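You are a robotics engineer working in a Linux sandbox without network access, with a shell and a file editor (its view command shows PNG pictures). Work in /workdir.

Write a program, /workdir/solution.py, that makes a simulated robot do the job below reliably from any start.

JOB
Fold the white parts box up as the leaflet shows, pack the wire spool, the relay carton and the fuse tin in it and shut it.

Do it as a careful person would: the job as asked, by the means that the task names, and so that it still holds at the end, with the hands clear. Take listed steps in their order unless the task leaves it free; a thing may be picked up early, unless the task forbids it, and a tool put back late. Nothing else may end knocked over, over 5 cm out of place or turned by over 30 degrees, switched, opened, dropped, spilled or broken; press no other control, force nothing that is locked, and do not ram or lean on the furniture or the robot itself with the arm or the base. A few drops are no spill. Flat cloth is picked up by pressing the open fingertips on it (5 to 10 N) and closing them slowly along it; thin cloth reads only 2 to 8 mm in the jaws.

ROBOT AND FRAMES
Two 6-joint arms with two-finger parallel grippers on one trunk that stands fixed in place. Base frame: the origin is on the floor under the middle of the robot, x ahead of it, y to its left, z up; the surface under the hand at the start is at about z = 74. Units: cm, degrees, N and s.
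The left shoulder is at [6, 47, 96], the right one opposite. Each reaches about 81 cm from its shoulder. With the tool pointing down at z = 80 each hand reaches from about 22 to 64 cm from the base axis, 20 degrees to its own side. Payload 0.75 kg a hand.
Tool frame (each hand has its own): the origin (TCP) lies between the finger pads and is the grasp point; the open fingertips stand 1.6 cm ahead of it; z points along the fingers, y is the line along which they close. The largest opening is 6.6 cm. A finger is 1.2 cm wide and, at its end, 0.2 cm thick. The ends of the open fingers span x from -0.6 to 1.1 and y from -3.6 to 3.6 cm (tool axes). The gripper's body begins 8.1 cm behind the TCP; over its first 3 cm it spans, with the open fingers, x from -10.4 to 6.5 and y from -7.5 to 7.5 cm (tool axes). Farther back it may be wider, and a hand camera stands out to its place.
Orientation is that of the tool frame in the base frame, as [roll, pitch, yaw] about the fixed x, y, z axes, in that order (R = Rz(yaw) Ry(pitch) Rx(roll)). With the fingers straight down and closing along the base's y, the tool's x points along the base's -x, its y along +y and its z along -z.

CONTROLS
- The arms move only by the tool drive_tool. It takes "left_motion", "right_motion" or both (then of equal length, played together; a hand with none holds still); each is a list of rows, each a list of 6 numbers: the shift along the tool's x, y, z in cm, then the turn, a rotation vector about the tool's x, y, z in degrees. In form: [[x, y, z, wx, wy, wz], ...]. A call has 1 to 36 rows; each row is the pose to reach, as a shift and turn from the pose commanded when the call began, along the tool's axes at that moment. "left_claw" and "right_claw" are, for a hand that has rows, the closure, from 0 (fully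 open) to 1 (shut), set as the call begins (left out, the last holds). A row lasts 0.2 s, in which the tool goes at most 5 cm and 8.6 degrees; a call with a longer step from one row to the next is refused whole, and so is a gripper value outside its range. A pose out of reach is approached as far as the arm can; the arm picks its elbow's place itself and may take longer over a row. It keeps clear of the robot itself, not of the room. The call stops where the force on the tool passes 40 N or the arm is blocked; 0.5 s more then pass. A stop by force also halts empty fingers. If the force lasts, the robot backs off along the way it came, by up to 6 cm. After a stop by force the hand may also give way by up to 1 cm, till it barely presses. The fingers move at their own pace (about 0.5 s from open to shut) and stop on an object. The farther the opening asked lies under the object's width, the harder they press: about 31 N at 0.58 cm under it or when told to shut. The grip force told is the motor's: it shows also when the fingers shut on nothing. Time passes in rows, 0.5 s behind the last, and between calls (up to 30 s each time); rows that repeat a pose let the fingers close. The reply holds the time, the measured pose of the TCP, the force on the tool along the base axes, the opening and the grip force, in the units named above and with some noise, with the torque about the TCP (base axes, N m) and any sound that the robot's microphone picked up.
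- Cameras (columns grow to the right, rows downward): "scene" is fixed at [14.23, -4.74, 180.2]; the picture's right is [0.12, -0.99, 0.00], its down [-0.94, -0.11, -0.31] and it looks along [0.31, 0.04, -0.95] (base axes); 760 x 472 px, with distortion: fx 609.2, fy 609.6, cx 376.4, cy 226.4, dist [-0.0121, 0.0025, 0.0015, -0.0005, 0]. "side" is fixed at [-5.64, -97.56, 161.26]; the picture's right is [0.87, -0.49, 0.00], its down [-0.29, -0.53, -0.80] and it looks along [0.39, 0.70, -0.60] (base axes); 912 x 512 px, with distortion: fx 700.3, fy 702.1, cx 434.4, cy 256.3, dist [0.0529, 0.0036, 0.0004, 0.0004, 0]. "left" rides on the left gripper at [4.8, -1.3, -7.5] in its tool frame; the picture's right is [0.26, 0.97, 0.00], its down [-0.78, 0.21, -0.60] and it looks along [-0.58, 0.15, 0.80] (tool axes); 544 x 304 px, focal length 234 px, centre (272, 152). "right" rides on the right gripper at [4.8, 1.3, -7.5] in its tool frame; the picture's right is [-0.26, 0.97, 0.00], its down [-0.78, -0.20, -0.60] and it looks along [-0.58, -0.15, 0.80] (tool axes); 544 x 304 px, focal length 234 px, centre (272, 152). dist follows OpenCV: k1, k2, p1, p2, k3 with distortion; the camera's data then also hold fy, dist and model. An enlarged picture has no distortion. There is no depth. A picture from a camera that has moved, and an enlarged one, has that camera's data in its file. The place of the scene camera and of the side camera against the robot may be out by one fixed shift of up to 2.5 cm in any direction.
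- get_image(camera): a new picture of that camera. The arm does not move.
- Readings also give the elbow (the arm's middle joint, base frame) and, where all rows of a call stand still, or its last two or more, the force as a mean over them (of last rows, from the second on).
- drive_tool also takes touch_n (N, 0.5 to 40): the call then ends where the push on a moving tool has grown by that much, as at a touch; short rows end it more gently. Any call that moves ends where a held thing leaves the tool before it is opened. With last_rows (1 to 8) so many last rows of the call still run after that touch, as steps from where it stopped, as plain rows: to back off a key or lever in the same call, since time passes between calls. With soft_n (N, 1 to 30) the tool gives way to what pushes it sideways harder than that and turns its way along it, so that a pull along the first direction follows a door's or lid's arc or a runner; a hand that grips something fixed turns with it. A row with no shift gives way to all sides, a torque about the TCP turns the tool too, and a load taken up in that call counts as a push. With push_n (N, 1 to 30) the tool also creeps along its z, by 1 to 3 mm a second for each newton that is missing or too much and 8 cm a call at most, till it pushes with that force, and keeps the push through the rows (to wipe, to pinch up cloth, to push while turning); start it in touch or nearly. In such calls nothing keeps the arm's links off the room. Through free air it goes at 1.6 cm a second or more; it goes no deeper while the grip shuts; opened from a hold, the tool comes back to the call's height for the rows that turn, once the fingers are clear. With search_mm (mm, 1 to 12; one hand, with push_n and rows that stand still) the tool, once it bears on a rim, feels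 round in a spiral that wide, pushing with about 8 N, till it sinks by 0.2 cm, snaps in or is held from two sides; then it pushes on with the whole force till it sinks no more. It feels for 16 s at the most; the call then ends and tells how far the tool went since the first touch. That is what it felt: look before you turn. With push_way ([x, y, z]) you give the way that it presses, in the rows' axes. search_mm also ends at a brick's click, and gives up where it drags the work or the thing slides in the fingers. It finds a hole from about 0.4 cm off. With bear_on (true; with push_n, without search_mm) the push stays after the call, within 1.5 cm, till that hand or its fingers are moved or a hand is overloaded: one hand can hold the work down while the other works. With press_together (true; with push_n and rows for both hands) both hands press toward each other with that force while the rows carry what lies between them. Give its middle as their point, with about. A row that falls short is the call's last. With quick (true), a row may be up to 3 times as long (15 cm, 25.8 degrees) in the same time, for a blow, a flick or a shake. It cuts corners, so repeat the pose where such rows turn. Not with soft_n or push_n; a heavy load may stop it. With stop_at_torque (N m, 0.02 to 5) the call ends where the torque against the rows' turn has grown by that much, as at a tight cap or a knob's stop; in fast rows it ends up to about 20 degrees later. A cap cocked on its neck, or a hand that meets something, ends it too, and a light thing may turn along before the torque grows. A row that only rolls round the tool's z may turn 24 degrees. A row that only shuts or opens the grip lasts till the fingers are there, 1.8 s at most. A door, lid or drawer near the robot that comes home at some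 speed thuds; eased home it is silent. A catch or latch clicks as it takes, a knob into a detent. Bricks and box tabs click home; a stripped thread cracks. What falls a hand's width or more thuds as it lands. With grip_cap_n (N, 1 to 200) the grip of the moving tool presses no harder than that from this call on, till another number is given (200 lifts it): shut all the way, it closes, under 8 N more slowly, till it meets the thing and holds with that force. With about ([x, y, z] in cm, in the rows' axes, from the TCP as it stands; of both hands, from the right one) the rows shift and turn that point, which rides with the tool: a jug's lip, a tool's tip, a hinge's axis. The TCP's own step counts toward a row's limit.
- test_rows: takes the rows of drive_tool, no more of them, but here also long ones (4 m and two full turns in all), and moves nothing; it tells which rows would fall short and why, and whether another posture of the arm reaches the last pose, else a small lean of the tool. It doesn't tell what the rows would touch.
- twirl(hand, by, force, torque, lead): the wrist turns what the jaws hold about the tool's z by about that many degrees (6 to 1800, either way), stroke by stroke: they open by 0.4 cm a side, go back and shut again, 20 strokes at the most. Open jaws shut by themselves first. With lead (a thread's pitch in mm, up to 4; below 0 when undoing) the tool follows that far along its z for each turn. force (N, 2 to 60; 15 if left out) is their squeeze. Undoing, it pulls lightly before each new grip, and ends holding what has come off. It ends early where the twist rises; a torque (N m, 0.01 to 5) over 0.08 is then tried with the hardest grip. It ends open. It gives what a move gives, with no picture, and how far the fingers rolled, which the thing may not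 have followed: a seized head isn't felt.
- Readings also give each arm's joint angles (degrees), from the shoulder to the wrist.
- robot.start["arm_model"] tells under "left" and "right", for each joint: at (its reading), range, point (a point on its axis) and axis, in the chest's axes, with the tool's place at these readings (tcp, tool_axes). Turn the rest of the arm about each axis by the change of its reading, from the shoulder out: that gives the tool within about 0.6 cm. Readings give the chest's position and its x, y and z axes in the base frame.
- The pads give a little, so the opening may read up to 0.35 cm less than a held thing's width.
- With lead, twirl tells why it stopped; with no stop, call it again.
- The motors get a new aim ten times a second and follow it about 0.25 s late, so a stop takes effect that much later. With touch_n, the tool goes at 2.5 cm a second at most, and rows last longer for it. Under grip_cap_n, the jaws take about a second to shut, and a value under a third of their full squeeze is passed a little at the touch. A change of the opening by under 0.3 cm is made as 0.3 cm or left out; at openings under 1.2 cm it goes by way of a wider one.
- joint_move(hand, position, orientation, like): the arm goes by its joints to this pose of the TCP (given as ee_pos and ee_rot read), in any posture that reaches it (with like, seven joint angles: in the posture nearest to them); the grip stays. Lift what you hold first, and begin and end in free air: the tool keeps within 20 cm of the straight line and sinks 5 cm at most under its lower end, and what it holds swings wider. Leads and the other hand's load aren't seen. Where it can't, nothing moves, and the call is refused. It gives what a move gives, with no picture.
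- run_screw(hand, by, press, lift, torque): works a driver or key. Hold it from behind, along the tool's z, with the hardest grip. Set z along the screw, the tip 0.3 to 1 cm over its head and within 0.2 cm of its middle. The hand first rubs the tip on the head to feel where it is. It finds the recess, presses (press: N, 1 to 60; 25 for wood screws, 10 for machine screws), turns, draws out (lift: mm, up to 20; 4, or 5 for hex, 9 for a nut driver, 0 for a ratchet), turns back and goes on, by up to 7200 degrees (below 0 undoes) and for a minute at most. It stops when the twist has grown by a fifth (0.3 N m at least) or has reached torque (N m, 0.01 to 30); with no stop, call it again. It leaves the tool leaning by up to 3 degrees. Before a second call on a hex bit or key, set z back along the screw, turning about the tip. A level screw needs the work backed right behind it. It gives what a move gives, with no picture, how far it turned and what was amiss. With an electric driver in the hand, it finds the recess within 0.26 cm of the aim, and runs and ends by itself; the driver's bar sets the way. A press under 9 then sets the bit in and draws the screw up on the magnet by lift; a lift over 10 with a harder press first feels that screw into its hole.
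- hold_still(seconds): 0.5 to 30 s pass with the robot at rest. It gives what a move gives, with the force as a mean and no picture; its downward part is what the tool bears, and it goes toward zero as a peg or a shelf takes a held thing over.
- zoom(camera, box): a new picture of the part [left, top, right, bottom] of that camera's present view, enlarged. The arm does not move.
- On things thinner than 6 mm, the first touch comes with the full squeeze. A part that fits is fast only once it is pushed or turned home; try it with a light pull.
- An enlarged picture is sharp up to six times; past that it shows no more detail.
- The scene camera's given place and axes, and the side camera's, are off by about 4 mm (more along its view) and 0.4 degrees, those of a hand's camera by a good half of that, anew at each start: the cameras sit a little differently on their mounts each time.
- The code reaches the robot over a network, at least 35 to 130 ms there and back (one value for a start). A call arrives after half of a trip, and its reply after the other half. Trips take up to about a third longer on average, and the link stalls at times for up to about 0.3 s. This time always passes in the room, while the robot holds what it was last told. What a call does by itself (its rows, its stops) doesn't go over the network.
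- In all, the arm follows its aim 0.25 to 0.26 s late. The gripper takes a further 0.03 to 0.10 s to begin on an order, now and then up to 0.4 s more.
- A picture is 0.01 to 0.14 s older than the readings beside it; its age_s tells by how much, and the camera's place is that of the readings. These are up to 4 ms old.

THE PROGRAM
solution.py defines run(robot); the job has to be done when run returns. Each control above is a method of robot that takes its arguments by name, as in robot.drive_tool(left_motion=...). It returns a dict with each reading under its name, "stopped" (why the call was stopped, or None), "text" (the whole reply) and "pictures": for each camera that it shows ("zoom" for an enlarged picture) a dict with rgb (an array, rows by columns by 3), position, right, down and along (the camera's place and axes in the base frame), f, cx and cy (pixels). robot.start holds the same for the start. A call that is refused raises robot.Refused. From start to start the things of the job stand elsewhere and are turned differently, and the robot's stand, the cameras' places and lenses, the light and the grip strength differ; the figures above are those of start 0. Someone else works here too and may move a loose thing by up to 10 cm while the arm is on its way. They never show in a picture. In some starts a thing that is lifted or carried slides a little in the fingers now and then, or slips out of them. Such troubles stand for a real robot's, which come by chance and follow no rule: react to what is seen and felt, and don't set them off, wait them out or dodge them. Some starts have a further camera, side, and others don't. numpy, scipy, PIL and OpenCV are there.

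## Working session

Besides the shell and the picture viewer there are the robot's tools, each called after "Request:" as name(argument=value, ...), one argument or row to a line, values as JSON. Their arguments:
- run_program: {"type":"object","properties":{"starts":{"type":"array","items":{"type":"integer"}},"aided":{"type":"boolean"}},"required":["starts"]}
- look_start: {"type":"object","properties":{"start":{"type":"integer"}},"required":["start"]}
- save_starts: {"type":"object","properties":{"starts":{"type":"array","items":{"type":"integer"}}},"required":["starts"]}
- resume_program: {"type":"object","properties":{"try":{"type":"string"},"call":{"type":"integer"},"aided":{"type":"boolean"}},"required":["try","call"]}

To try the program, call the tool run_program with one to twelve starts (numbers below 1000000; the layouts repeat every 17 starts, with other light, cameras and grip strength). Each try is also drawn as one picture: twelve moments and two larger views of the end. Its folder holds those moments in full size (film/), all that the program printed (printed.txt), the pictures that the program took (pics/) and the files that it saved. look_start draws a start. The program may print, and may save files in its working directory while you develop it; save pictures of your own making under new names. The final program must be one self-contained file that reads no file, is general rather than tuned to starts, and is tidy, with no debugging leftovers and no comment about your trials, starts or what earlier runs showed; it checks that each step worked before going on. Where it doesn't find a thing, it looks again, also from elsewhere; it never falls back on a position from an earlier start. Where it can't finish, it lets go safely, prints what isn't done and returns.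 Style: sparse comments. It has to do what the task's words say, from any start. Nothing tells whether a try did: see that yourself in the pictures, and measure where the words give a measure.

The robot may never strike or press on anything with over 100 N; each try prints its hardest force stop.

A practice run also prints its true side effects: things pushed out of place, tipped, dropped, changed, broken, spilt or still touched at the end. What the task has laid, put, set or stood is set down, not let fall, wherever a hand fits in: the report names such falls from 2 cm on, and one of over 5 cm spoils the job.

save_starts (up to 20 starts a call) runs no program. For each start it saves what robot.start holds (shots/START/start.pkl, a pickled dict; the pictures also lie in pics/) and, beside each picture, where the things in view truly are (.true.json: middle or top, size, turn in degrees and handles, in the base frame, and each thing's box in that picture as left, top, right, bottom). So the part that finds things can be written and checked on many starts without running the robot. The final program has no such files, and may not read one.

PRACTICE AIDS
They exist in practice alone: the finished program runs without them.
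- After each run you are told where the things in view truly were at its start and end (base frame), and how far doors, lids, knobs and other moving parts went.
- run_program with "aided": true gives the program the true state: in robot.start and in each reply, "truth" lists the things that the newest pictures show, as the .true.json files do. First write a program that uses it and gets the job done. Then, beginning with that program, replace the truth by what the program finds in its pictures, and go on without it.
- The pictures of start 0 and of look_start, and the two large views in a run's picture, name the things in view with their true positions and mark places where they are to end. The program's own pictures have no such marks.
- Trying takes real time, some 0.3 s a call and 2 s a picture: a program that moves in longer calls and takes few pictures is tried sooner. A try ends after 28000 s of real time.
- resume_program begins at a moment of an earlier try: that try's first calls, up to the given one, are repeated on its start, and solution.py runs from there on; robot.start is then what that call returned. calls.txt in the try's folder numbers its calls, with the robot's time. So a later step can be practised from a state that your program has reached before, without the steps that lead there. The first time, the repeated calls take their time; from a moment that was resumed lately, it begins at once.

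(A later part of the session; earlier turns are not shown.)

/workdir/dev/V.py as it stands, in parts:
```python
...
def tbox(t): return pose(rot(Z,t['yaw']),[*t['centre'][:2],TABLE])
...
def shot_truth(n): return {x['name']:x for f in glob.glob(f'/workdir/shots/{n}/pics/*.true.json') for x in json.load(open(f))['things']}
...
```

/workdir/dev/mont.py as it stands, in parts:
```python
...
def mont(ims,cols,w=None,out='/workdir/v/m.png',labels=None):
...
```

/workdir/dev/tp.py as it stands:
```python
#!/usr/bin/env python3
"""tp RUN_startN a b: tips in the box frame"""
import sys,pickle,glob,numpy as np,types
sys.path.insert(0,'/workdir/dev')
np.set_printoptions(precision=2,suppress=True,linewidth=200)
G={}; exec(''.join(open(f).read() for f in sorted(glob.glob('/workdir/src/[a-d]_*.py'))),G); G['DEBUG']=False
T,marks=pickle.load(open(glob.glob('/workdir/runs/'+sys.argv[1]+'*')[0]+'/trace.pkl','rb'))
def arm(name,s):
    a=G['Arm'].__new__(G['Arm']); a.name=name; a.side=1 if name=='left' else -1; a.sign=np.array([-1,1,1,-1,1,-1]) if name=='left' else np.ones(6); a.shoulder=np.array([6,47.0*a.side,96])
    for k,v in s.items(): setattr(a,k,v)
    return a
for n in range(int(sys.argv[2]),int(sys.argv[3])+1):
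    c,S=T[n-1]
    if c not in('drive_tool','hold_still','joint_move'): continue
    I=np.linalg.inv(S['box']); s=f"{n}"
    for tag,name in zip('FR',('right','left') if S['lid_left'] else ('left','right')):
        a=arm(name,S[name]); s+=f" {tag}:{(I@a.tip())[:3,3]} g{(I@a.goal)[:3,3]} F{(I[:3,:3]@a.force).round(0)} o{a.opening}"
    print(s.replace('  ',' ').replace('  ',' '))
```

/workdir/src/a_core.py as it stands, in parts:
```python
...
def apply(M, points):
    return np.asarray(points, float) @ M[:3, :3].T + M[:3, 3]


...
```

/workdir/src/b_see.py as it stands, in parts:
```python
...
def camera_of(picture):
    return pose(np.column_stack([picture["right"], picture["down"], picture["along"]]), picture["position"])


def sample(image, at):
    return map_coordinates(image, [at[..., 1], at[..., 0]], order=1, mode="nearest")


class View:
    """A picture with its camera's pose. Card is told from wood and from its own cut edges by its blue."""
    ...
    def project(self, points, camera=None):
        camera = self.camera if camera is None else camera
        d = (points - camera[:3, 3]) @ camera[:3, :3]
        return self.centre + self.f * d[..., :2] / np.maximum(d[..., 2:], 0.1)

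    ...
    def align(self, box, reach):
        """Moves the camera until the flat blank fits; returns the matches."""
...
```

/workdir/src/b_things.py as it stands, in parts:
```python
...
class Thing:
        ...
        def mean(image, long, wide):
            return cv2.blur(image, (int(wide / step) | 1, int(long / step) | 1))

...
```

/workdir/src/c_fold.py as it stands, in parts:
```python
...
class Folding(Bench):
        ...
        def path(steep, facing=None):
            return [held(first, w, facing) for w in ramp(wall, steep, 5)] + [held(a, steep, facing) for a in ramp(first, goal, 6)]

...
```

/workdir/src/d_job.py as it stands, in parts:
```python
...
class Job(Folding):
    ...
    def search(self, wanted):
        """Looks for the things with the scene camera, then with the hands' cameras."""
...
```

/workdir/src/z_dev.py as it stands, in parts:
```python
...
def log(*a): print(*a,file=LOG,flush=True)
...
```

View /workdir/v/m.png

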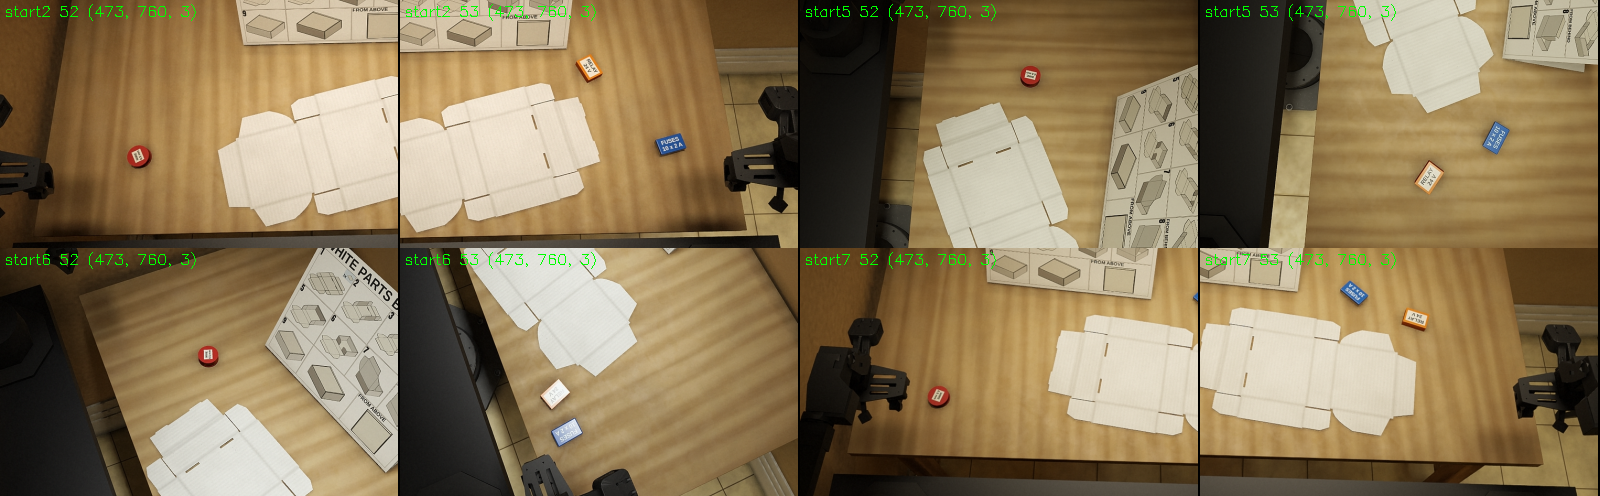

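```bash
cd /workdir; dev/m 054_start5 2 700 1.0 264 267 278 287; python3 - <<'EOF'
import pickle
P=pickle.load(open('/workdir/runs/054_start5/log.pkl','rb'))
for p in P:
    if 250<=p['n']<=290: print(p['n'],p['cam'],{k:(p['truth'][k]['now'],p['truth'][k]['n']) for k in ('front wall','wall top','inner wall')})
EOF
```

```text
4
250 side {'front wall': (90.5, 250), 'wall top': (59.9, 250), 'inner wall': (119.6, 250)}
264 scene {'front wall': (51.3, 261), 'wall top': (33.7, 264), 'inner wall': (71.1, 261)}
267 scene {'front wall': (51.3, 267), 'wall top': (33.7, 267), 'inner wall': (71.1, 267)}
271 scene {'front wall': (13.9, 271), 'wall top': (33.6, 271), 'inner wall': (82.9, 271)}
274 scene {'front wall': (13.9, 274), 'wall top': (33.6, 274), 'inner wall': (82.9, 274)}
278 scene {'front wall': (15.3, 278), 'wall top': (33.6, 278), 'inner wall': (83.0, 278)}
285 scene {'front wall': (15.4, 285), 'wall top': (33.6, 285), 'inner wall': (82.9, 285)}
287 left {'front wall': (15.4, 287), 'wall top': (33.6, 287), 'inner wall': (82.9, 287)}
```

View /workdir/v/m.png

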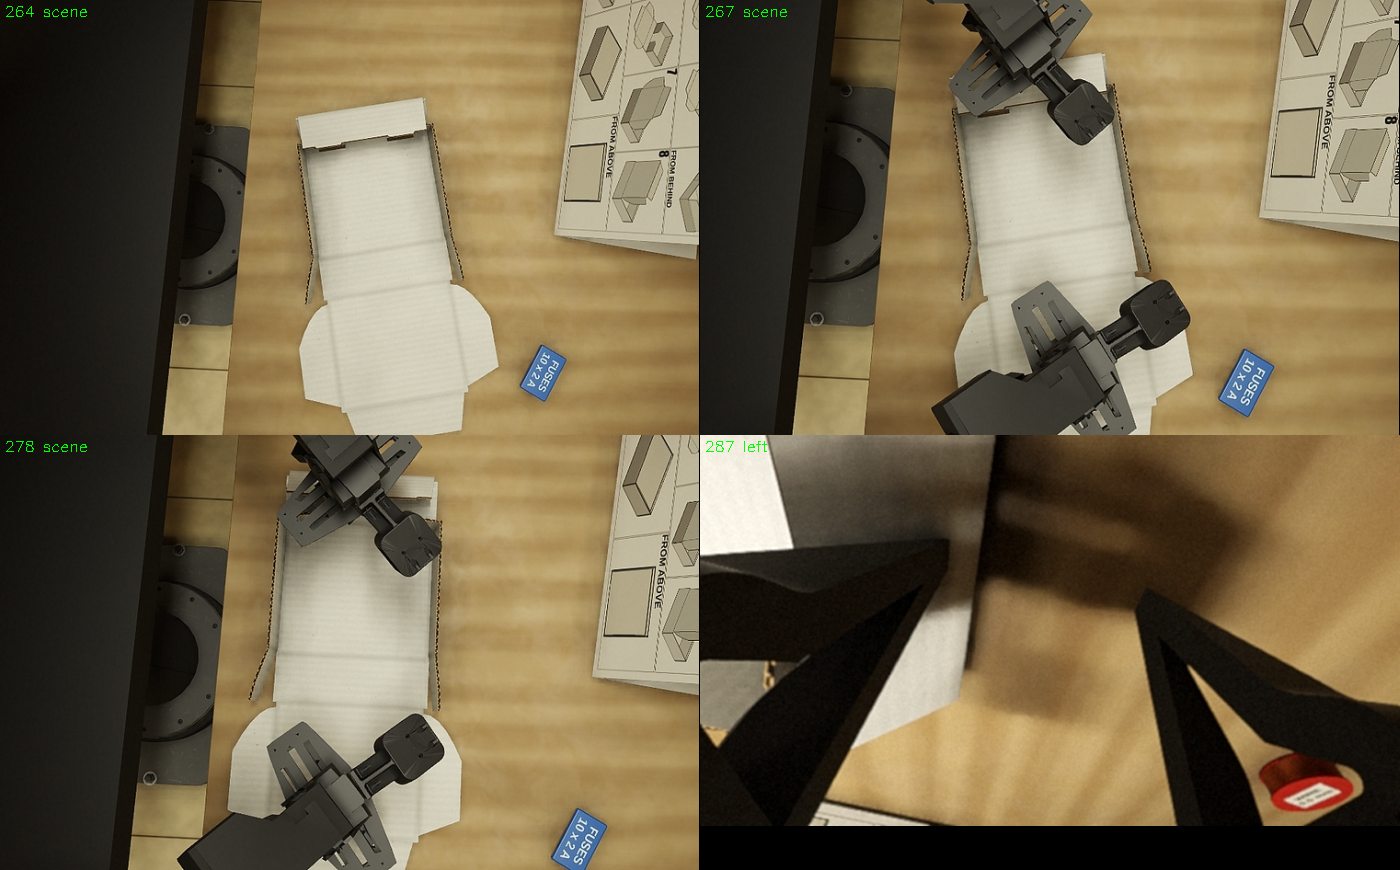

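```bash
cd /workdir; cat dev/V.py | head -60; sed -n 1,40p dev/L.py; cat dev/mock_more.py | head -70
```

```text
import pickle,glob,json,time,sys
for f in sorted(glob.glob('/workdir/src/[a-c]*_*.py')): exec(open(f).read())
sys.path.insert(0,'/workdir/dev'); from mont import mont
np.set_printoptions(precision=2,suppress=True,linewidth=200)
def draw(v,box,angles={},k=2,radius=1.5):
    im=np.clip(v.rgb[...,::-1],0,255).astype('u1').copy(); im[v.clear<1]=(90,0,60); im=cv2.resize(im,None,fx=k,fy=k,interpolation=cv2.INTER_CUBIC)
    e=v.edges(box,angles)
    for u in v.lines(box,e)[0]:
        if np.abs(u).max()<5000: cv2.circle(im,tuple(np.round((u+0.5)*k-0.5).astype(int).tolist()),1,(0,0,255),-1)
    for u in v.match(box,e,radius)[1]: cv2.circle(im,tuple(np.round((u+0.5)*k-0.5).astype(int).tolist()),1,(0,200,0),-1)
    return im
def tbox(t): return pose(rot(Z,t['yaw']),[*t['centre'][:2],TABLE])
def yaw(B): return np.degrees(np.arctan2(-B[0,1],B[1,1]))
def xyt(B): return np.array([B[0,3],B[1,3],yaw(B)])
def dif(A,B): d=xyt(A)-xyt(B); d[2]=(d[2]+180)%360-180; return d
def shot_truth(n): return {x['name']:x for f in glob.glob(f'/workdir/shots/{n}/pics/*.true.json') for x in json.load(open(f))['things']}
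class Replay:
    """serves a run's logged pictures in order"""
    def __init__(s,run):
        s.dir=glob.glob(f'/workdir/runs/{run}*')[0]; s.P=pickle.load(open(s.dir+'/log.pkl','rb')); n=int(s.dir.split('start')[-1])
        s.start=pickle.load(open(f'/workdir/shots/{n%17}/start.pkl','rb')); s.i=0
    def get_image(s,camera,**k):
        p=s.P[s.i]; s.i+=1; assert p['cam']==camera,(p['cam'],camera)
        for a in s.rig.arms: a.joints=p['arms'][a.name]['joints']
        s.truth=p['truth']
        return dict(text='',pictures={'zoom' if p['zoom'] else camera:p['pic']})
    zoom=get_image
DEBUG=True; log=print
def replay(run):
    R=Replay(run); rig=R.rig=Rig(R); return R,rig,Eyes(rig)
"""offline access to recorded looks"""
import pickle,glob,sys,time,os
DEBUG=False
for f in ('a_core','b_see','b_things','b_tune'): exec(open(f'/workdir/src/{f}.py').read())
sys.path.insert(0,'/workdir/dev'); from mont import mont,gam
np.set_printoptions(precision=2,suppress=True,linewidth=200)
def short(name): return ''.join(w[0] for w in name[0].split())+'+-'[name[1]<0] if isinstance(name,tuple) else ''.join(w[0] for w in name.split()) if ' ' in name else name
def looks(run):
    d=glob.glob(f'/workdir/runs/{run}*')[0]; P=pickle.load(open(d+'/log.pkl','rb')); out=pickle.load(open(d+'/looks.pkl','rb'))
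    for l in out:
        k=len(l['cameras']); l['pics']=[p for p in P if l['n']-k<p['n']<=l['n']]; l['run']=d.split('/')[-1]
        l['truth']={**l['angles'],**{k:v for k,v in l['true_angles'].items() if k in l['fresh']}}
    return out
def views_of(l): return [View(p['pic'],c) for p,c in zip(l['pics'],l['cameras'])]
def draw(view,models,s=2,g=0.8):
    im=cv2.resize(gam(view.rgb[...,::-1],g),None,fx=s,fy=s,interpolation=cv2.INTER_CUBIC)
    for (box,angles),c in zip(models,((0,255,0),(255,0,255),(255,255,0))):
        for p in view.lines(box,view.edges(box,angles))[0]:
            if np.abs(p).max()<5000: cv2.circle(im,tuple(((p+0.5)*s*8-4).astype(int)),10,c,-1,cv2.LINE_AA,3)
    return im
```

```bash
cd /workdir; cat dev/mock.py; ls runs/054_start2; cat runs/054_start2/printed.txt | head
```

```text
"""kinematic stand-in for the robot: checks rows, limits, wrist flips and clearances; vision is replaced by what is expected"""
import sys,pickle,numpy as np,json,glob,os
os.makedirs('/tmp/mock'+sys.argv[1],exist_ok=True); os.chdir('/tmp/mock'+sys.argv[1]); exec(open('/workdir/solution.py').read())
class Mock:
    class Refused(Exception): pass
    def __init__(s,n):
        s.start=pickle.load(open(f'/workdir/shots/{n}/start.pkl','rb')); s.a={h:Arm(h,s.start) for h in ('left','right')}
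        s.q={h:a.joints.copy() for h,a in s.a.items()}; s.c={h:a.read for h,a in s.a.items()}; s.op={h:6.6 for h in s.a}; s.n=0; s.t=0; s.hist=[]; s.width=0
        s.T={t['name']:t for f in glob.glob(f'/workdir/shots/{n}/pics/*.true.json') for t in json.load(open(f))['things']}
    def reply(s):
        s.n+=1; r=dict(text='heard: click' if any(abs(o-1.5)<0.01 for o in s.op.values()) else '',stopped=None,time_s=round(s.t,1),pictures={})
        for h,a in s.a.items():
            q=s.q[h]+a.sag(s.q[h])[0]; M=a.fk(q)@UNTIP
            r.update({h+'_ee_pos':M[:3,3],h+'_ee_rot':Rotation.from_matrix(M[:3,:3]).as_euler('xyz',degrees=True),h+'_joint angles':np.insert(q,2,0),h+'_ft_force':[0,0,0],h+'_moment':[0,0,0],h+'_opening':max(s.op[h],s.width,0.2),h+'_gripper_force':0})
        return r
    def joint_move(s,hand,position,orientation,like):
        s.c[hand]=pose(Rotation.from_euler('xyz',orientation,degrees=True).as_matrix(),position); s.q[hand]=s.a[hand].ik(s.c[hand]@TIP,np.delete(like,2)); return s.reply()
    def drive_tool(s,**k):
        n=max(len(k.get(h+'_motion',[])) for h in s.a); C=dict(s.c); s.t+=0.2*n+0.8
        where='/'.join(f.name for f in traceback.extract_stack()[4:] if f.name not in('go','move','_logged','call','drive_tool','travel','attempt','<lambda>'))
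        for i in range(n):
            for h,a in s.a.items():
                if h+'_motion' not in k: continue
                r=k[h+'_motion'][i]; M=C[h]@pose(Rotation.from_rotvec(r[3:],degrees=True).as_matrix(),r[:3]); q=a.ik(M@TIP,s.q[h])
                if q is None: print('MOCK reach',where,h,M[:3,3]); continue
                if np.abs(q-s.q[h]).max()>22 or abs(q[4])<10 or q[2]<14.5: print('MOCK fast/singular',where,h,q.round(0))
                s.q[h]=q; s.c[h]=M
                if h+'_claw' in k: s.op[h]=6.6*(1-k[h+'_claw'])
            s.hist.append((where,{h:s.q[h].copy() for h in s.a}))
        return s.reply()
    def hold_still(s,seconds): s.t+=seconds; return s.reply()
def body(a,q):
    M,p,_=a.chain(q+a.sag(q)[0]); P=[]
    for z,r in ((-3,1.3),(-5.5,2.8),(-13,3),(-17,3),(-21.5,4)): P.append([*apply(M,[0,0,z]),r])
    for y in (-6,-3,0,3,6): P.append([*apply(M,[-0.5,y,-10.2]),2.0])
    P.append([*apply(M,[5.3,-1.3*a.side,-9.6]),1.5])
    for x in (-5,-8.8): P.append([*apply(M,[x,0,-13.1]),2.6])
    for t in (0.25,0.5,0.75,1): P.append([*(p[3]+(p[2]-p[3])*t),3.5])
    return np.array(P)
def tp(t): return pose(rot(Z,t['yaw']),[*t['centre'][:2],TABLE])
def m_look(job,arm=None,*names,**k):
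    for n in names:
        if n in (('side',1),('side',-1),'inner wall','flap') and job.angles['back wall']==0 and 0<job.angles[n]<17: job.angles[n]+=3
def m_cal(job):
    for a in job.rig.arms: job.rig.place(a,parked(a))
    for a in job.rig.arms:
        for q in LOOKS: job.rig.travel(a,a.fk(q),JAWS)
        job.park(a)
    job.set_box(tp(m.T['white parts box']))
def m_search(job,wanted):
    for a in job.rig.arms: job.park(a)
    for t in wanted: t.pose=t.last=getattr(t,'last',tp(m.T[t.name]))
def m_find(t,view,middle,*a):
    m.width=t.size[1]; t.score=1; A=[a for a in JOB[0].rig.arms if a.name==view][0]
    if norm(t.last[:2,3]-middle[:2])>0.1: x=A.goal[:3,0]; t.last=pose(rot(Z,np.degrees(np.arctan2(x[1],x[0]))),[*middle[:2],TABLE]); m.width=0
    return t.last
_pull=Job.pull
def m_pull(job,arm,t): print('PULL',t.name); s=t.last[:3,3]; t.last=shift(*8*unit([42-s[0],38*arm.side-s[1],0]))@t.last; _pull(job,arm,t)
Thing.shows=lambda t,*a:(setattr(m,'width',0),True)[1]; Job.look=m_look; Job.calibrate=m_cal; Job.search=m_search; Thing.find=m_find; Eyes.hand=lambda e,a:a.name; Job.survey=lambda j:print('SURVEY'); Job.pull=m_pull
exec(open('/workdir/dev/mock_more.py').read())
for n in sys.argv[1:]:
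    m=Mock(int(n)); JOB.clear(); TRACE.clear(); run(m); w={}
    for where,q in m.hist:
        A,B=[body(m.a[h],q[h]) for h in m.a]; AB=np.vstack([A,B])
        g=(np.linalg.norm(A[:,None,:3]-B[None,:,:3],axis=2)-A[:,None,3]-B[None,:,3]).min()
        for k,v in (('hands',g-1.0),('table',min((P[2:,2]-P[2:,3]-74).min() for P in (A,B))+0.3),('platform',(np.hypot(np.maximum(AB[:,0]-16,0),np.maximum(AB[:,2]-83.3,0))-AB[:,3]).min()-1.5),('leaflet',(61-AB[:,0]-AB[:,3]+0.3*(AB[:,2]-74))[np.abs(AB[:,1])<33].min(initial=9)),('wall',60-(AB[:,1]+AB[:,3]).max())):
            if v<0: w[k+':'+where]=min(w.get(k+':'+where,0),round(float(v),1))
    print(n,'calls',m.n,'time',round(m.t),w)
calls.txt
film
film.png
log.pkl
looks.pkl
out.txt
pics
printed.txt
solution.py
trace.pkl
Trying again: the wire spool was not grasped well.
Trying again: the move was stopped: stopped in row 11 (left hand): the held thing left the tool; the commanded pose is now the measured one.
```

```bash
cd /workdir; python3 - <<'EOF'
import pickle,numpy as np
np.set_printoptions(precision=2,suppress=True,linewidth=200)
P=pickle.load(open('/workdir/runs/054_start2/log.pkl','rb'))
last=None
for p in P:
    t=p['truth']['wire spool']
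    if t['centre']!=last: print(p['n'],p['cam'],t['n'],t['centre'],{k:v for k,v in t.items() if k in('tilt','yaw')}); last=t['centre']
EOF
python3 dev/tp.py 054_start2 54 80 | cut -c1-150
cat > /tmp/c.py <<'EOF'
import sys; sys.path.insert(0,'/workdir/dev')
from V import *
def col(v,M,a,b,h,ring=None):
    pts=np.array([(x,y,h) for x in np.linspace(-a/2,a/2,15) for y in np.linspace(-b/2,b/2,15)])
    return np.array([sample(v.rgb[...,k],v.project(apply(M,pts))) for k in range(3)])
for n in range(17):
    s=pickle.load(open(f'/workdir/shots/{n}/start.pkl','rb')); p=s['pictures']['scene']; v=View(p,camera_of(p)); T=shot_truth(n); B=tbox(T['white parts box'])
    b=v.search(B,{},4,4,0.4); v.camera=B@inv(b)@v.camera; v.align(B,5)
    w=np.median(col(v,B,12,12,0.3),1); out=f'{n} {w.round(0)}'
    for name,a,b,h in (('relay carton',4.3,2.8,1.9),('fuse tin',5.8,3.4,1.3)):
        M=tbox(T[name]); c=np.log(col(v,M,a,b,h)/w[:,None]+0.04); out+=f' {name[:4]} b-r {(c[2]-c[0]).mean():.2f} g {c[1].mean():.2f}'
        c=np.log(np.median(col(v,M,14,14,0),1)/w+0.04); out+=f' wood {c[2]-c[0]:.2f} g {c[1]:.2f};'
    print(out)
EOF
python3 /tmp/c.py
```

```text
3 scene 3 [36.4, 41.0, 74.9] {'yaw': 26.0, 'tilt': 0}
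68 scene 68 [33.0, 33.3, 74.9] {'yaw': 31.0, 'tilt': 0}
89 scene 89 [38.6, 39.3, 74.9] {'yaw': 11.0, 'tilt': 0}
106 left 106 [46.9, 47.6, 74.9] {'yaw': 11.0, 'tilt': 0}
416 left 416 [36.8, 0.1, 75.2] {'yaw': 59.0, 'tilt': 0}
483 side 483 [36.8, 0.0, 75.2] {'yaw': 58.0, 'tilt': 0}
487 right 487 [36.8, -0.1, 75.2] {'yaw': 58.0, 'tilt': 0}
489 side 489 [36.8, -0.2, 75.2] {'yaw': 58.0, 'tilt': 0}
54 F:[ 21.88 -32.53 28.21] g[ 22.01 -32.59 28. ] F[ 1. 1. -0.] o6.61 R:[-9.63 48.83 8.46] g[-9.48 48.79 8.5 ] F[2. 1. 1.] o6.61
55 F:[ 21.87 -32.54 28.22] g[ 22.01 -32.59 28. ] F[ 1. 1. -0.] o6.61 R:[-9.65 48.8 8.44] g[-9.48 48.79 8.5 ] F[2. 1. 1.] o6.61
57 F:[ 21.85 -32.55 28.25] g[ 22.01 -32.59 28. ] F[1. 0. 0.] o6.61 R:[-9.35 48.92 8.44] g[-9.4 48.99 8.5 ] F[-3. -1. -1.] o6.61
58 F:[ 21.84 -32.55 28.26] g[ 22.01 -32.59 28. ] F[ 1. 0. -0.] o6.61 R:[-9.08 49.02 0.46] g[-9.4 48.99 0.45] F[-1. -1. 1.] o6.61
59 F:[ 21.83 -32.57 28.29] g[ 22.01 -32.59 28. ] F[ 1. 0. -1.] o6.61 R:[-8.82 49.11 0.28] g[-9.4 48.99 0.45] F[ 1. -0. 0.] o0.0
60 F:[ 21.83 -32.58 28.29] g[ 22.01 -32.59 28. ] F[1. 1. 0.] o6.61 R:[-8.83 49.19 0.25] g[-8.82 49.11 0.28] F[2. 1. 1.] o1.22
61 F:[ 21.83 -32.58 28.3 ] g[ 22.01 -32.59 28. ] F[ 0. -1. -0.] o6.61 R:[-8.31 48.2 4.85] g[-8.39 48.36 5.2 ] F[-0. 0. -1.] o1.22
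62 F:[ 21.82 -32.58 28.3 ] g[ 22.01 -32.59 28. ] F[ 0. 0. -1.] o6.61 R:[-8.28 48.17 11.68] g[-8.39 48.36 12. ] F[ 0. 0. -1.] o1.22
63 F:[ 21.82 -32.58 28.31] g[ 22.01 -32.59 28. ] F[ 0. -1. -0.] o6.61 R:[ 0.44 56.59 27.79] g[ 0.47 56.85 28. ] F[ 2. -1. -1.] o6.61
64 F:[ 21.82 -32.58 28.31] g[ 22.01 -32.59 28. ] F[-0. 0. -0.] o6.61 R:[ 0.45 56.81 28.16] g[ 0.47 56.85 28. ] F[ 1. -0. -3.] o6.61
65 F:[ 21.9 -32.55 28.15] g[ 21.82 -32.58 28.31] F[ 0. 0. -0.] o6.61 R:[ 0.44 56.81 28.2 ] g[ 0.47 56.85 28. ] F[ 1. 0. -1.] o6.61
66 F:[ 22.07 -32.69 27.85] g[ 22.01 -32.59 28. ] F[0. 0. 1.] o6.61 R:[ 0.46 56.82 28.29] g[ 0.47 56.85 28. ] F[-1. 0. -0.] o6.61
67 F:[ 21.95 -32.54 28.1 ] g[ 22.01 -32.59 28. ] F[-1. -1. -2.] o6.61 R:[ 0.45 56.82 28.29] g[ 0.47 56.85 28. ] F[-1. -0. -0.] o6.61
69 F:[ 21.83 -32.53 28.23] g[ 22. -32.6 28. ] F[-0. -0. -0.] o6.61 R:[ 0.48 56.79 28.34] g[ 0.47 56.85 28. ] F[ 0. -0. -1.] o6.61
70 F:[ 21.82 -32.54 28.24] g[ 22. -32.6 28. ] F[ 1. -1. -1.] o6.61 R:[ 0.47 56.8 28.34] g[ 0.47 56.85 28. ] F[-0. 0. -1.] o6.61
73 F:[ 21.7 -32.53 28.37] g[ 22. -32.6 28. ] F[-1. -1. -1.] o6.61 R:[-4.33 42.46 8.56] g[-4.32 42.25 8.5 ] F[1. 2. 1.] o6.61
74 F:[ 21.7 -32.53 28.38] g[ 22. -32.6 28. ] F[-1. 0. 1.] o6.61 R:[-4.38 42.4 8.55] g[-4.32 42.25 8.5 ] F[1. 2. 1.] o6.61
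76 F:[ 21.69 -32.52 28.39] g[ 22. -32.6 28. ] F[-0. -0. -1.] o6.61 R:[-4.19 42.18 8.57] g[-4.22 42.25 8.5 ] F[1. 1. 0.] o6.61
77 F:[ 21.69 -32.52 28.4 ] g[ 22. -32.6 28. ] F[ 0. -0. -0.] o6.61 R:[-3.98 42.39 0.42] g[-4.22 42.25 0.45] F[1. 0. 1.] o6.61
78 F:[ 21.69 -32.52 28.41] g[ 22. -32.6 28. ] F[-1. 0. 0.] o6.61 R:[-4.05 42.49 0.36] g[-4.22 42.25 0.45] F[-0. -1. 3.] o4.71
79 F:[ 21.68 -32.51 28.43] g[ 22. -32.6 28. ] F[-1. -0. 0.] o6.61 R:[-14.38 48.47 3.28] g[-21.15 52.67 3.45] F[2. 0. 0.] o2.36
80 F:[ 21.65 -32.51 28.39] g[ 21.68 -32.51 28.43] F[-1. -0. 1.] o6.61 R:[-14.47 48.37 3.32] g[-14.38 48.47 3.28] F[-1. -1. -0.] o0.0
0 [229. 225. 217.] rela b-r -0.14 g -0.19 wood -0.58 g -0.66; fuse b-r 0.78 g -0.69 wood -0.48 g -0.58;
1 [213. 205. 194.] rela b-r -0.11 g -0.00 wood -0.50 g -0.37; fuse b-r 0.03 g -1.47 wood -0.03 g -0.61;
2 [250. 237. 221.] rela b-r -0.11 g -0.10 wood -0.49 g -0.27; fuse b-r 0.72 g -0.67 wood -0.58 g -0.53;
3 [247. 244. 232.] rela b-r -0.23 g -0.24 wood -0.63 g -0.57; fuse b-r 0.11 g -0.88 wood -0.12 g -0.70;
4 [253. 233. 212.] rela b-r -0.18 g -0.61 wood -0.54 g -0.36; fuse b-r 0.70 g -0.64 wood -0.52 g -0.45;
5 [213. 209. 189.] rela b-r -0.08 g 0.02 wood -0.49 g -0.32; fuse b-r 0.54 g -0.37 wood -0.46 g -0.30;
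6 [224. 224. 217.] rela b-r 0.00 g 0.10 wood -0.42 g -0.36; fuse b-r 0.16 g -0.14 wood -0.45 g -0.41;
7 [238. 230. 214.] rela b-r -0.35 g -2.60 wood -0.24 g -1.74; fuse b-r 0.61 g -0.47 wood -0.49 g -0.29;
8 [220. 215. 207.] rela b-r 0.02 g -0.10 wood -0.32 g -0.50; fuse b-r 0.58 g -0.45 wood -0.45 g -0.40;
9 [217. 209. 196.] rela b-r -0.18 g -0.37 wood -0.57 g -0.50; fuse b-r 0.54 g -0.56 wood -0.38 g -0.41;
10 [254. 248. 231.] rela b-r -0.19 g -0.20 wood -0.62 g -0.44; fuse b-r 0.72 g -0.54 wood -0.53 g -0.33;
11 [222. 214. 203.] rela b-r -0.15 g -0.11 wood -0.52 g -0.42; fuse b-r 0.80 g -0.56 wood -0.45 g -0.36;
12 [234. 226. 210.] rela b-r -0.19 g -2.33 wood -0.25 g -1.28; fuse b-r 0.64 g -0.62 wood -0.52 g -0.61;
13 [243. 255. 254.] rela b-r -0.06 g -0.16 wood -0.31 g -0.30; fuse b-r -0.05 g -0.47 wood -0.11 g -0.46;
14 [201. 189. 165.] rela b-r -0.13 g -0.34 wood -0.50 g -0.55; fuse b-r 0.53 g -0.46 wood -0.49 g -0.49;
15 [209. 209. 197.] rela b-r -0.11 g -0.04 wood -0.50 g -0.45; fuse b-r 0.52 g -0.58 wood 0.01 g -0.70;
16 [254. 254. 245.] rela b-r -0.18 g -0.23 wood -0.56 g -0.55; fuse b-r -0.19 g -2.76 wood -0.16 g -1.89;
```

```bash
cd /workdir; dev/m 054_start2 3 540 1.0 416 422 425 435 440 450 455 465 452
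```

```text
9
```

View /workdir/v/m.png

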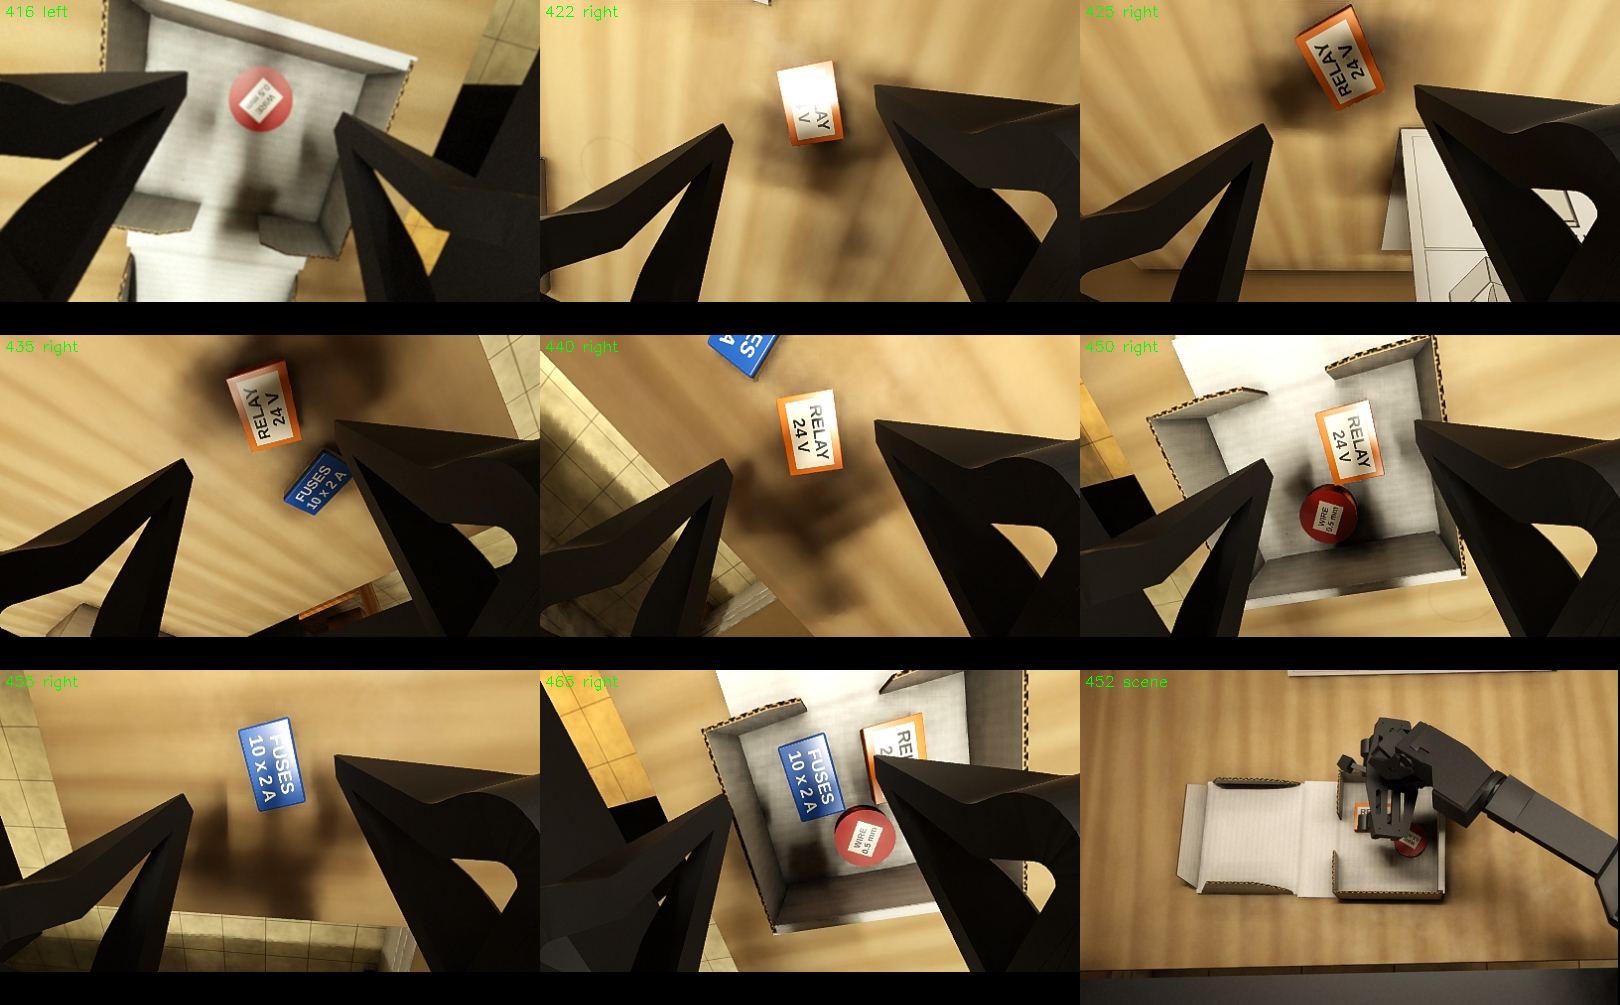

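```bash
cd /workdir; python3 - <<'EOF'
import json,glob
for n in range(17):
    T={x['name']:x for f in glob.glob(f'/workdir/shots/{n}/pics/*.true.json') for x in json.load(open(f))['things']}
    if n==0: print([ (k,{a:b for a,b in v.items() if a not in('name','box')}) for k,v in T.items() if 'white' not in k])
    print(n,[(k[:5],v['centre'][:2],v['yaw']) for k,v in T.items() if 'box ' not in k and 'centre' in v])
EOF
python3 - <<'EOF'
import sys,pickle,cv2,numpy as np
sys.path.insert(0,'/workdir/dev')
from V import *
ims=[]
for n in range(17):
    s=pickle.load(open(f'/workdir/shots/{n}/start.pkl','rb')); p=s['pictures']['scene']; v=View(p,camera_of(p))
    g=np.stack(np.meshgrid(np.arange(85,15,-0.35),np.arange(62,-62,-0.35),[74.5],indexing='ij'),-1)[:,:,0]
    ims.append(cv2.remap(v.rgb[...,::-1].copy(),v.project(g).astype('f4'),None,cv2.INTER_LINEAR).astype('u1'))
mont(ims,4,355,labels=[str(i) for i in range(17)])
EOF
```

```text
[('wire spool', {'centre': [60.3, 39.2, 74.9], 'size': [4.8, 4.8, 1.8], 'yaw': 27.0, 'tilt': 0, 'foot_top_z': [74.0, 75.8]}), ('relay carton', {'centre': [25.0, -30.1, 74.9], 'size': [5.6, 4.0, 1.9], 'yaw': -153.0, 'tilt': 0, 'foot_top_z': [74.0, 75.9]}), ('fuse tin', {'centre': [49.5, -42.2, 74.8], 'size': [6.1, 3.7, 1.7], 'yaw': 130.0, 'tilt': 0, 'foot_top_z': [74.0, 75.7]})]
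0 [('white', [47.7, 7.3], 158.0), ('wire ', [60.3, 39.2], 27.0), ('relay', [25.0, -30.1], -153.0), ('fuse ', [49.5, -42.2], 130.0)]
1 [('white', [33.2, 9.9], -142.0), ('wire ', [54.4, 38.8], 175.0), ('relay', [26.2, -30.8], -39.0), ('fuse ', [40.7, -38.1], -72.0)]
2 [('white', [38.8, -8.7], 14.0), ('wire ', [36.4, 41.0], 26.0), ('relay', [58.1, -28.0], -153.0), ('fuse ', [38.9, -44.9], -76.0)]
3 [('white', [46.5, 7.3], 170.0), ('wire ', [26.8, 26.4], -37.0), ('relay', [26.6, -33.4], 44.0), ('fuse ', [44.4, -33.8], 91.0)]
4 [('white', [42.5, 4.4], -22.0), ('wire ', [30.6, 35.7], -29.0), ('relay', [54.7, -31.4], 170.0), ('fuse ', [42.1, -27.3], 91.0)]
5 [('white', [43.4, 15.7], -157.0), ('wire ', [50.7, 42.8], 169.0), ('relay', [50.8, -29.6], 57.0), ('fuse ', [65.4, -20.6], -118.0)]
6 [('white', [41.3, 2.3], -164.0), ('wire ', [48.2, 32.7], 70.0), ('relay', [33.4, -30.1], -161.0), ('fuse ', [32.7, -38.5], -175.0)]
7 [('white', [46.0, -1.4], 172.0), ('wire ', [38.2, 43.4], 162.0), ('relay', [58.8, -34.5], 71.0), ('fuse ', [65.6, -20.0], 46.0)]
8 [('white', [38.9, 2.6], -152.0), ('wire ', [32.5, 34.1], 35.0), ('relay', [34.8, -32.6], -77.0), ('fuse ', [46.2, -38.2], -31.0)]
9 [('white', [44.6, 11.5], 165.0), ('wire ', [34.0, 36.5], -87.0), ('relay', [38.7, -32.1], 45.0), ('fuse ', [52.6, -30.0], 52.0)]
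10 [('white', [44.1, 5.5], 142.0), ('wire ', [44.9, 34.0], 123.0), ('relay', [36.0, -32.2], -89.0), ('fuse ', [52.8, -27.8], -84.0)]
11 [('white', [38.0, 6.2], -156.0), ('wire ', [51.5, 46.2], 62.0), ('relay', [51.2, -39.6], 133.0), ('fuse ', [60.4, -32.9], 64.0)]
12 [('white', [39.7, -2.2], -13.0), ('wire ', [35.5, 46.5], -85.0), ('relay', [48.9, -31.9], 145.0), ('fuse ', [38.4, -30.1], -8.0)]
13 [('white', [47.3, 9.4], 171.0), ('wire ', [34.9, 31.3], 156.0), ('relay', [43.9, -31.9], 57.0), ('fuse ', [29.6, -38.1], -82.0)]
14 [('white', [40.0, 11.0], -176.0), ('wire ', [47.2, 37.9], -88.0), ('relay', [46.0, -36.6], 177.0), ('fuse ', [34.1, -28.3], -16.0)]
15 [('white', [33.2, 4.6], -153.0), ('wire ', [34.4, 33.5], 31.0), ('relay', [35.0, -34.3], -81.0), ('fuse ', [52.2, -35.6], -78.0)]
16 [('white', [41.3, -0.9], -10.0), ('wire ', [45.8, 45.9], 29.0), ('relay', [28.3, -32.8], -157.0), ('fuse ', [44.1, -28.8], 63.0)]
```

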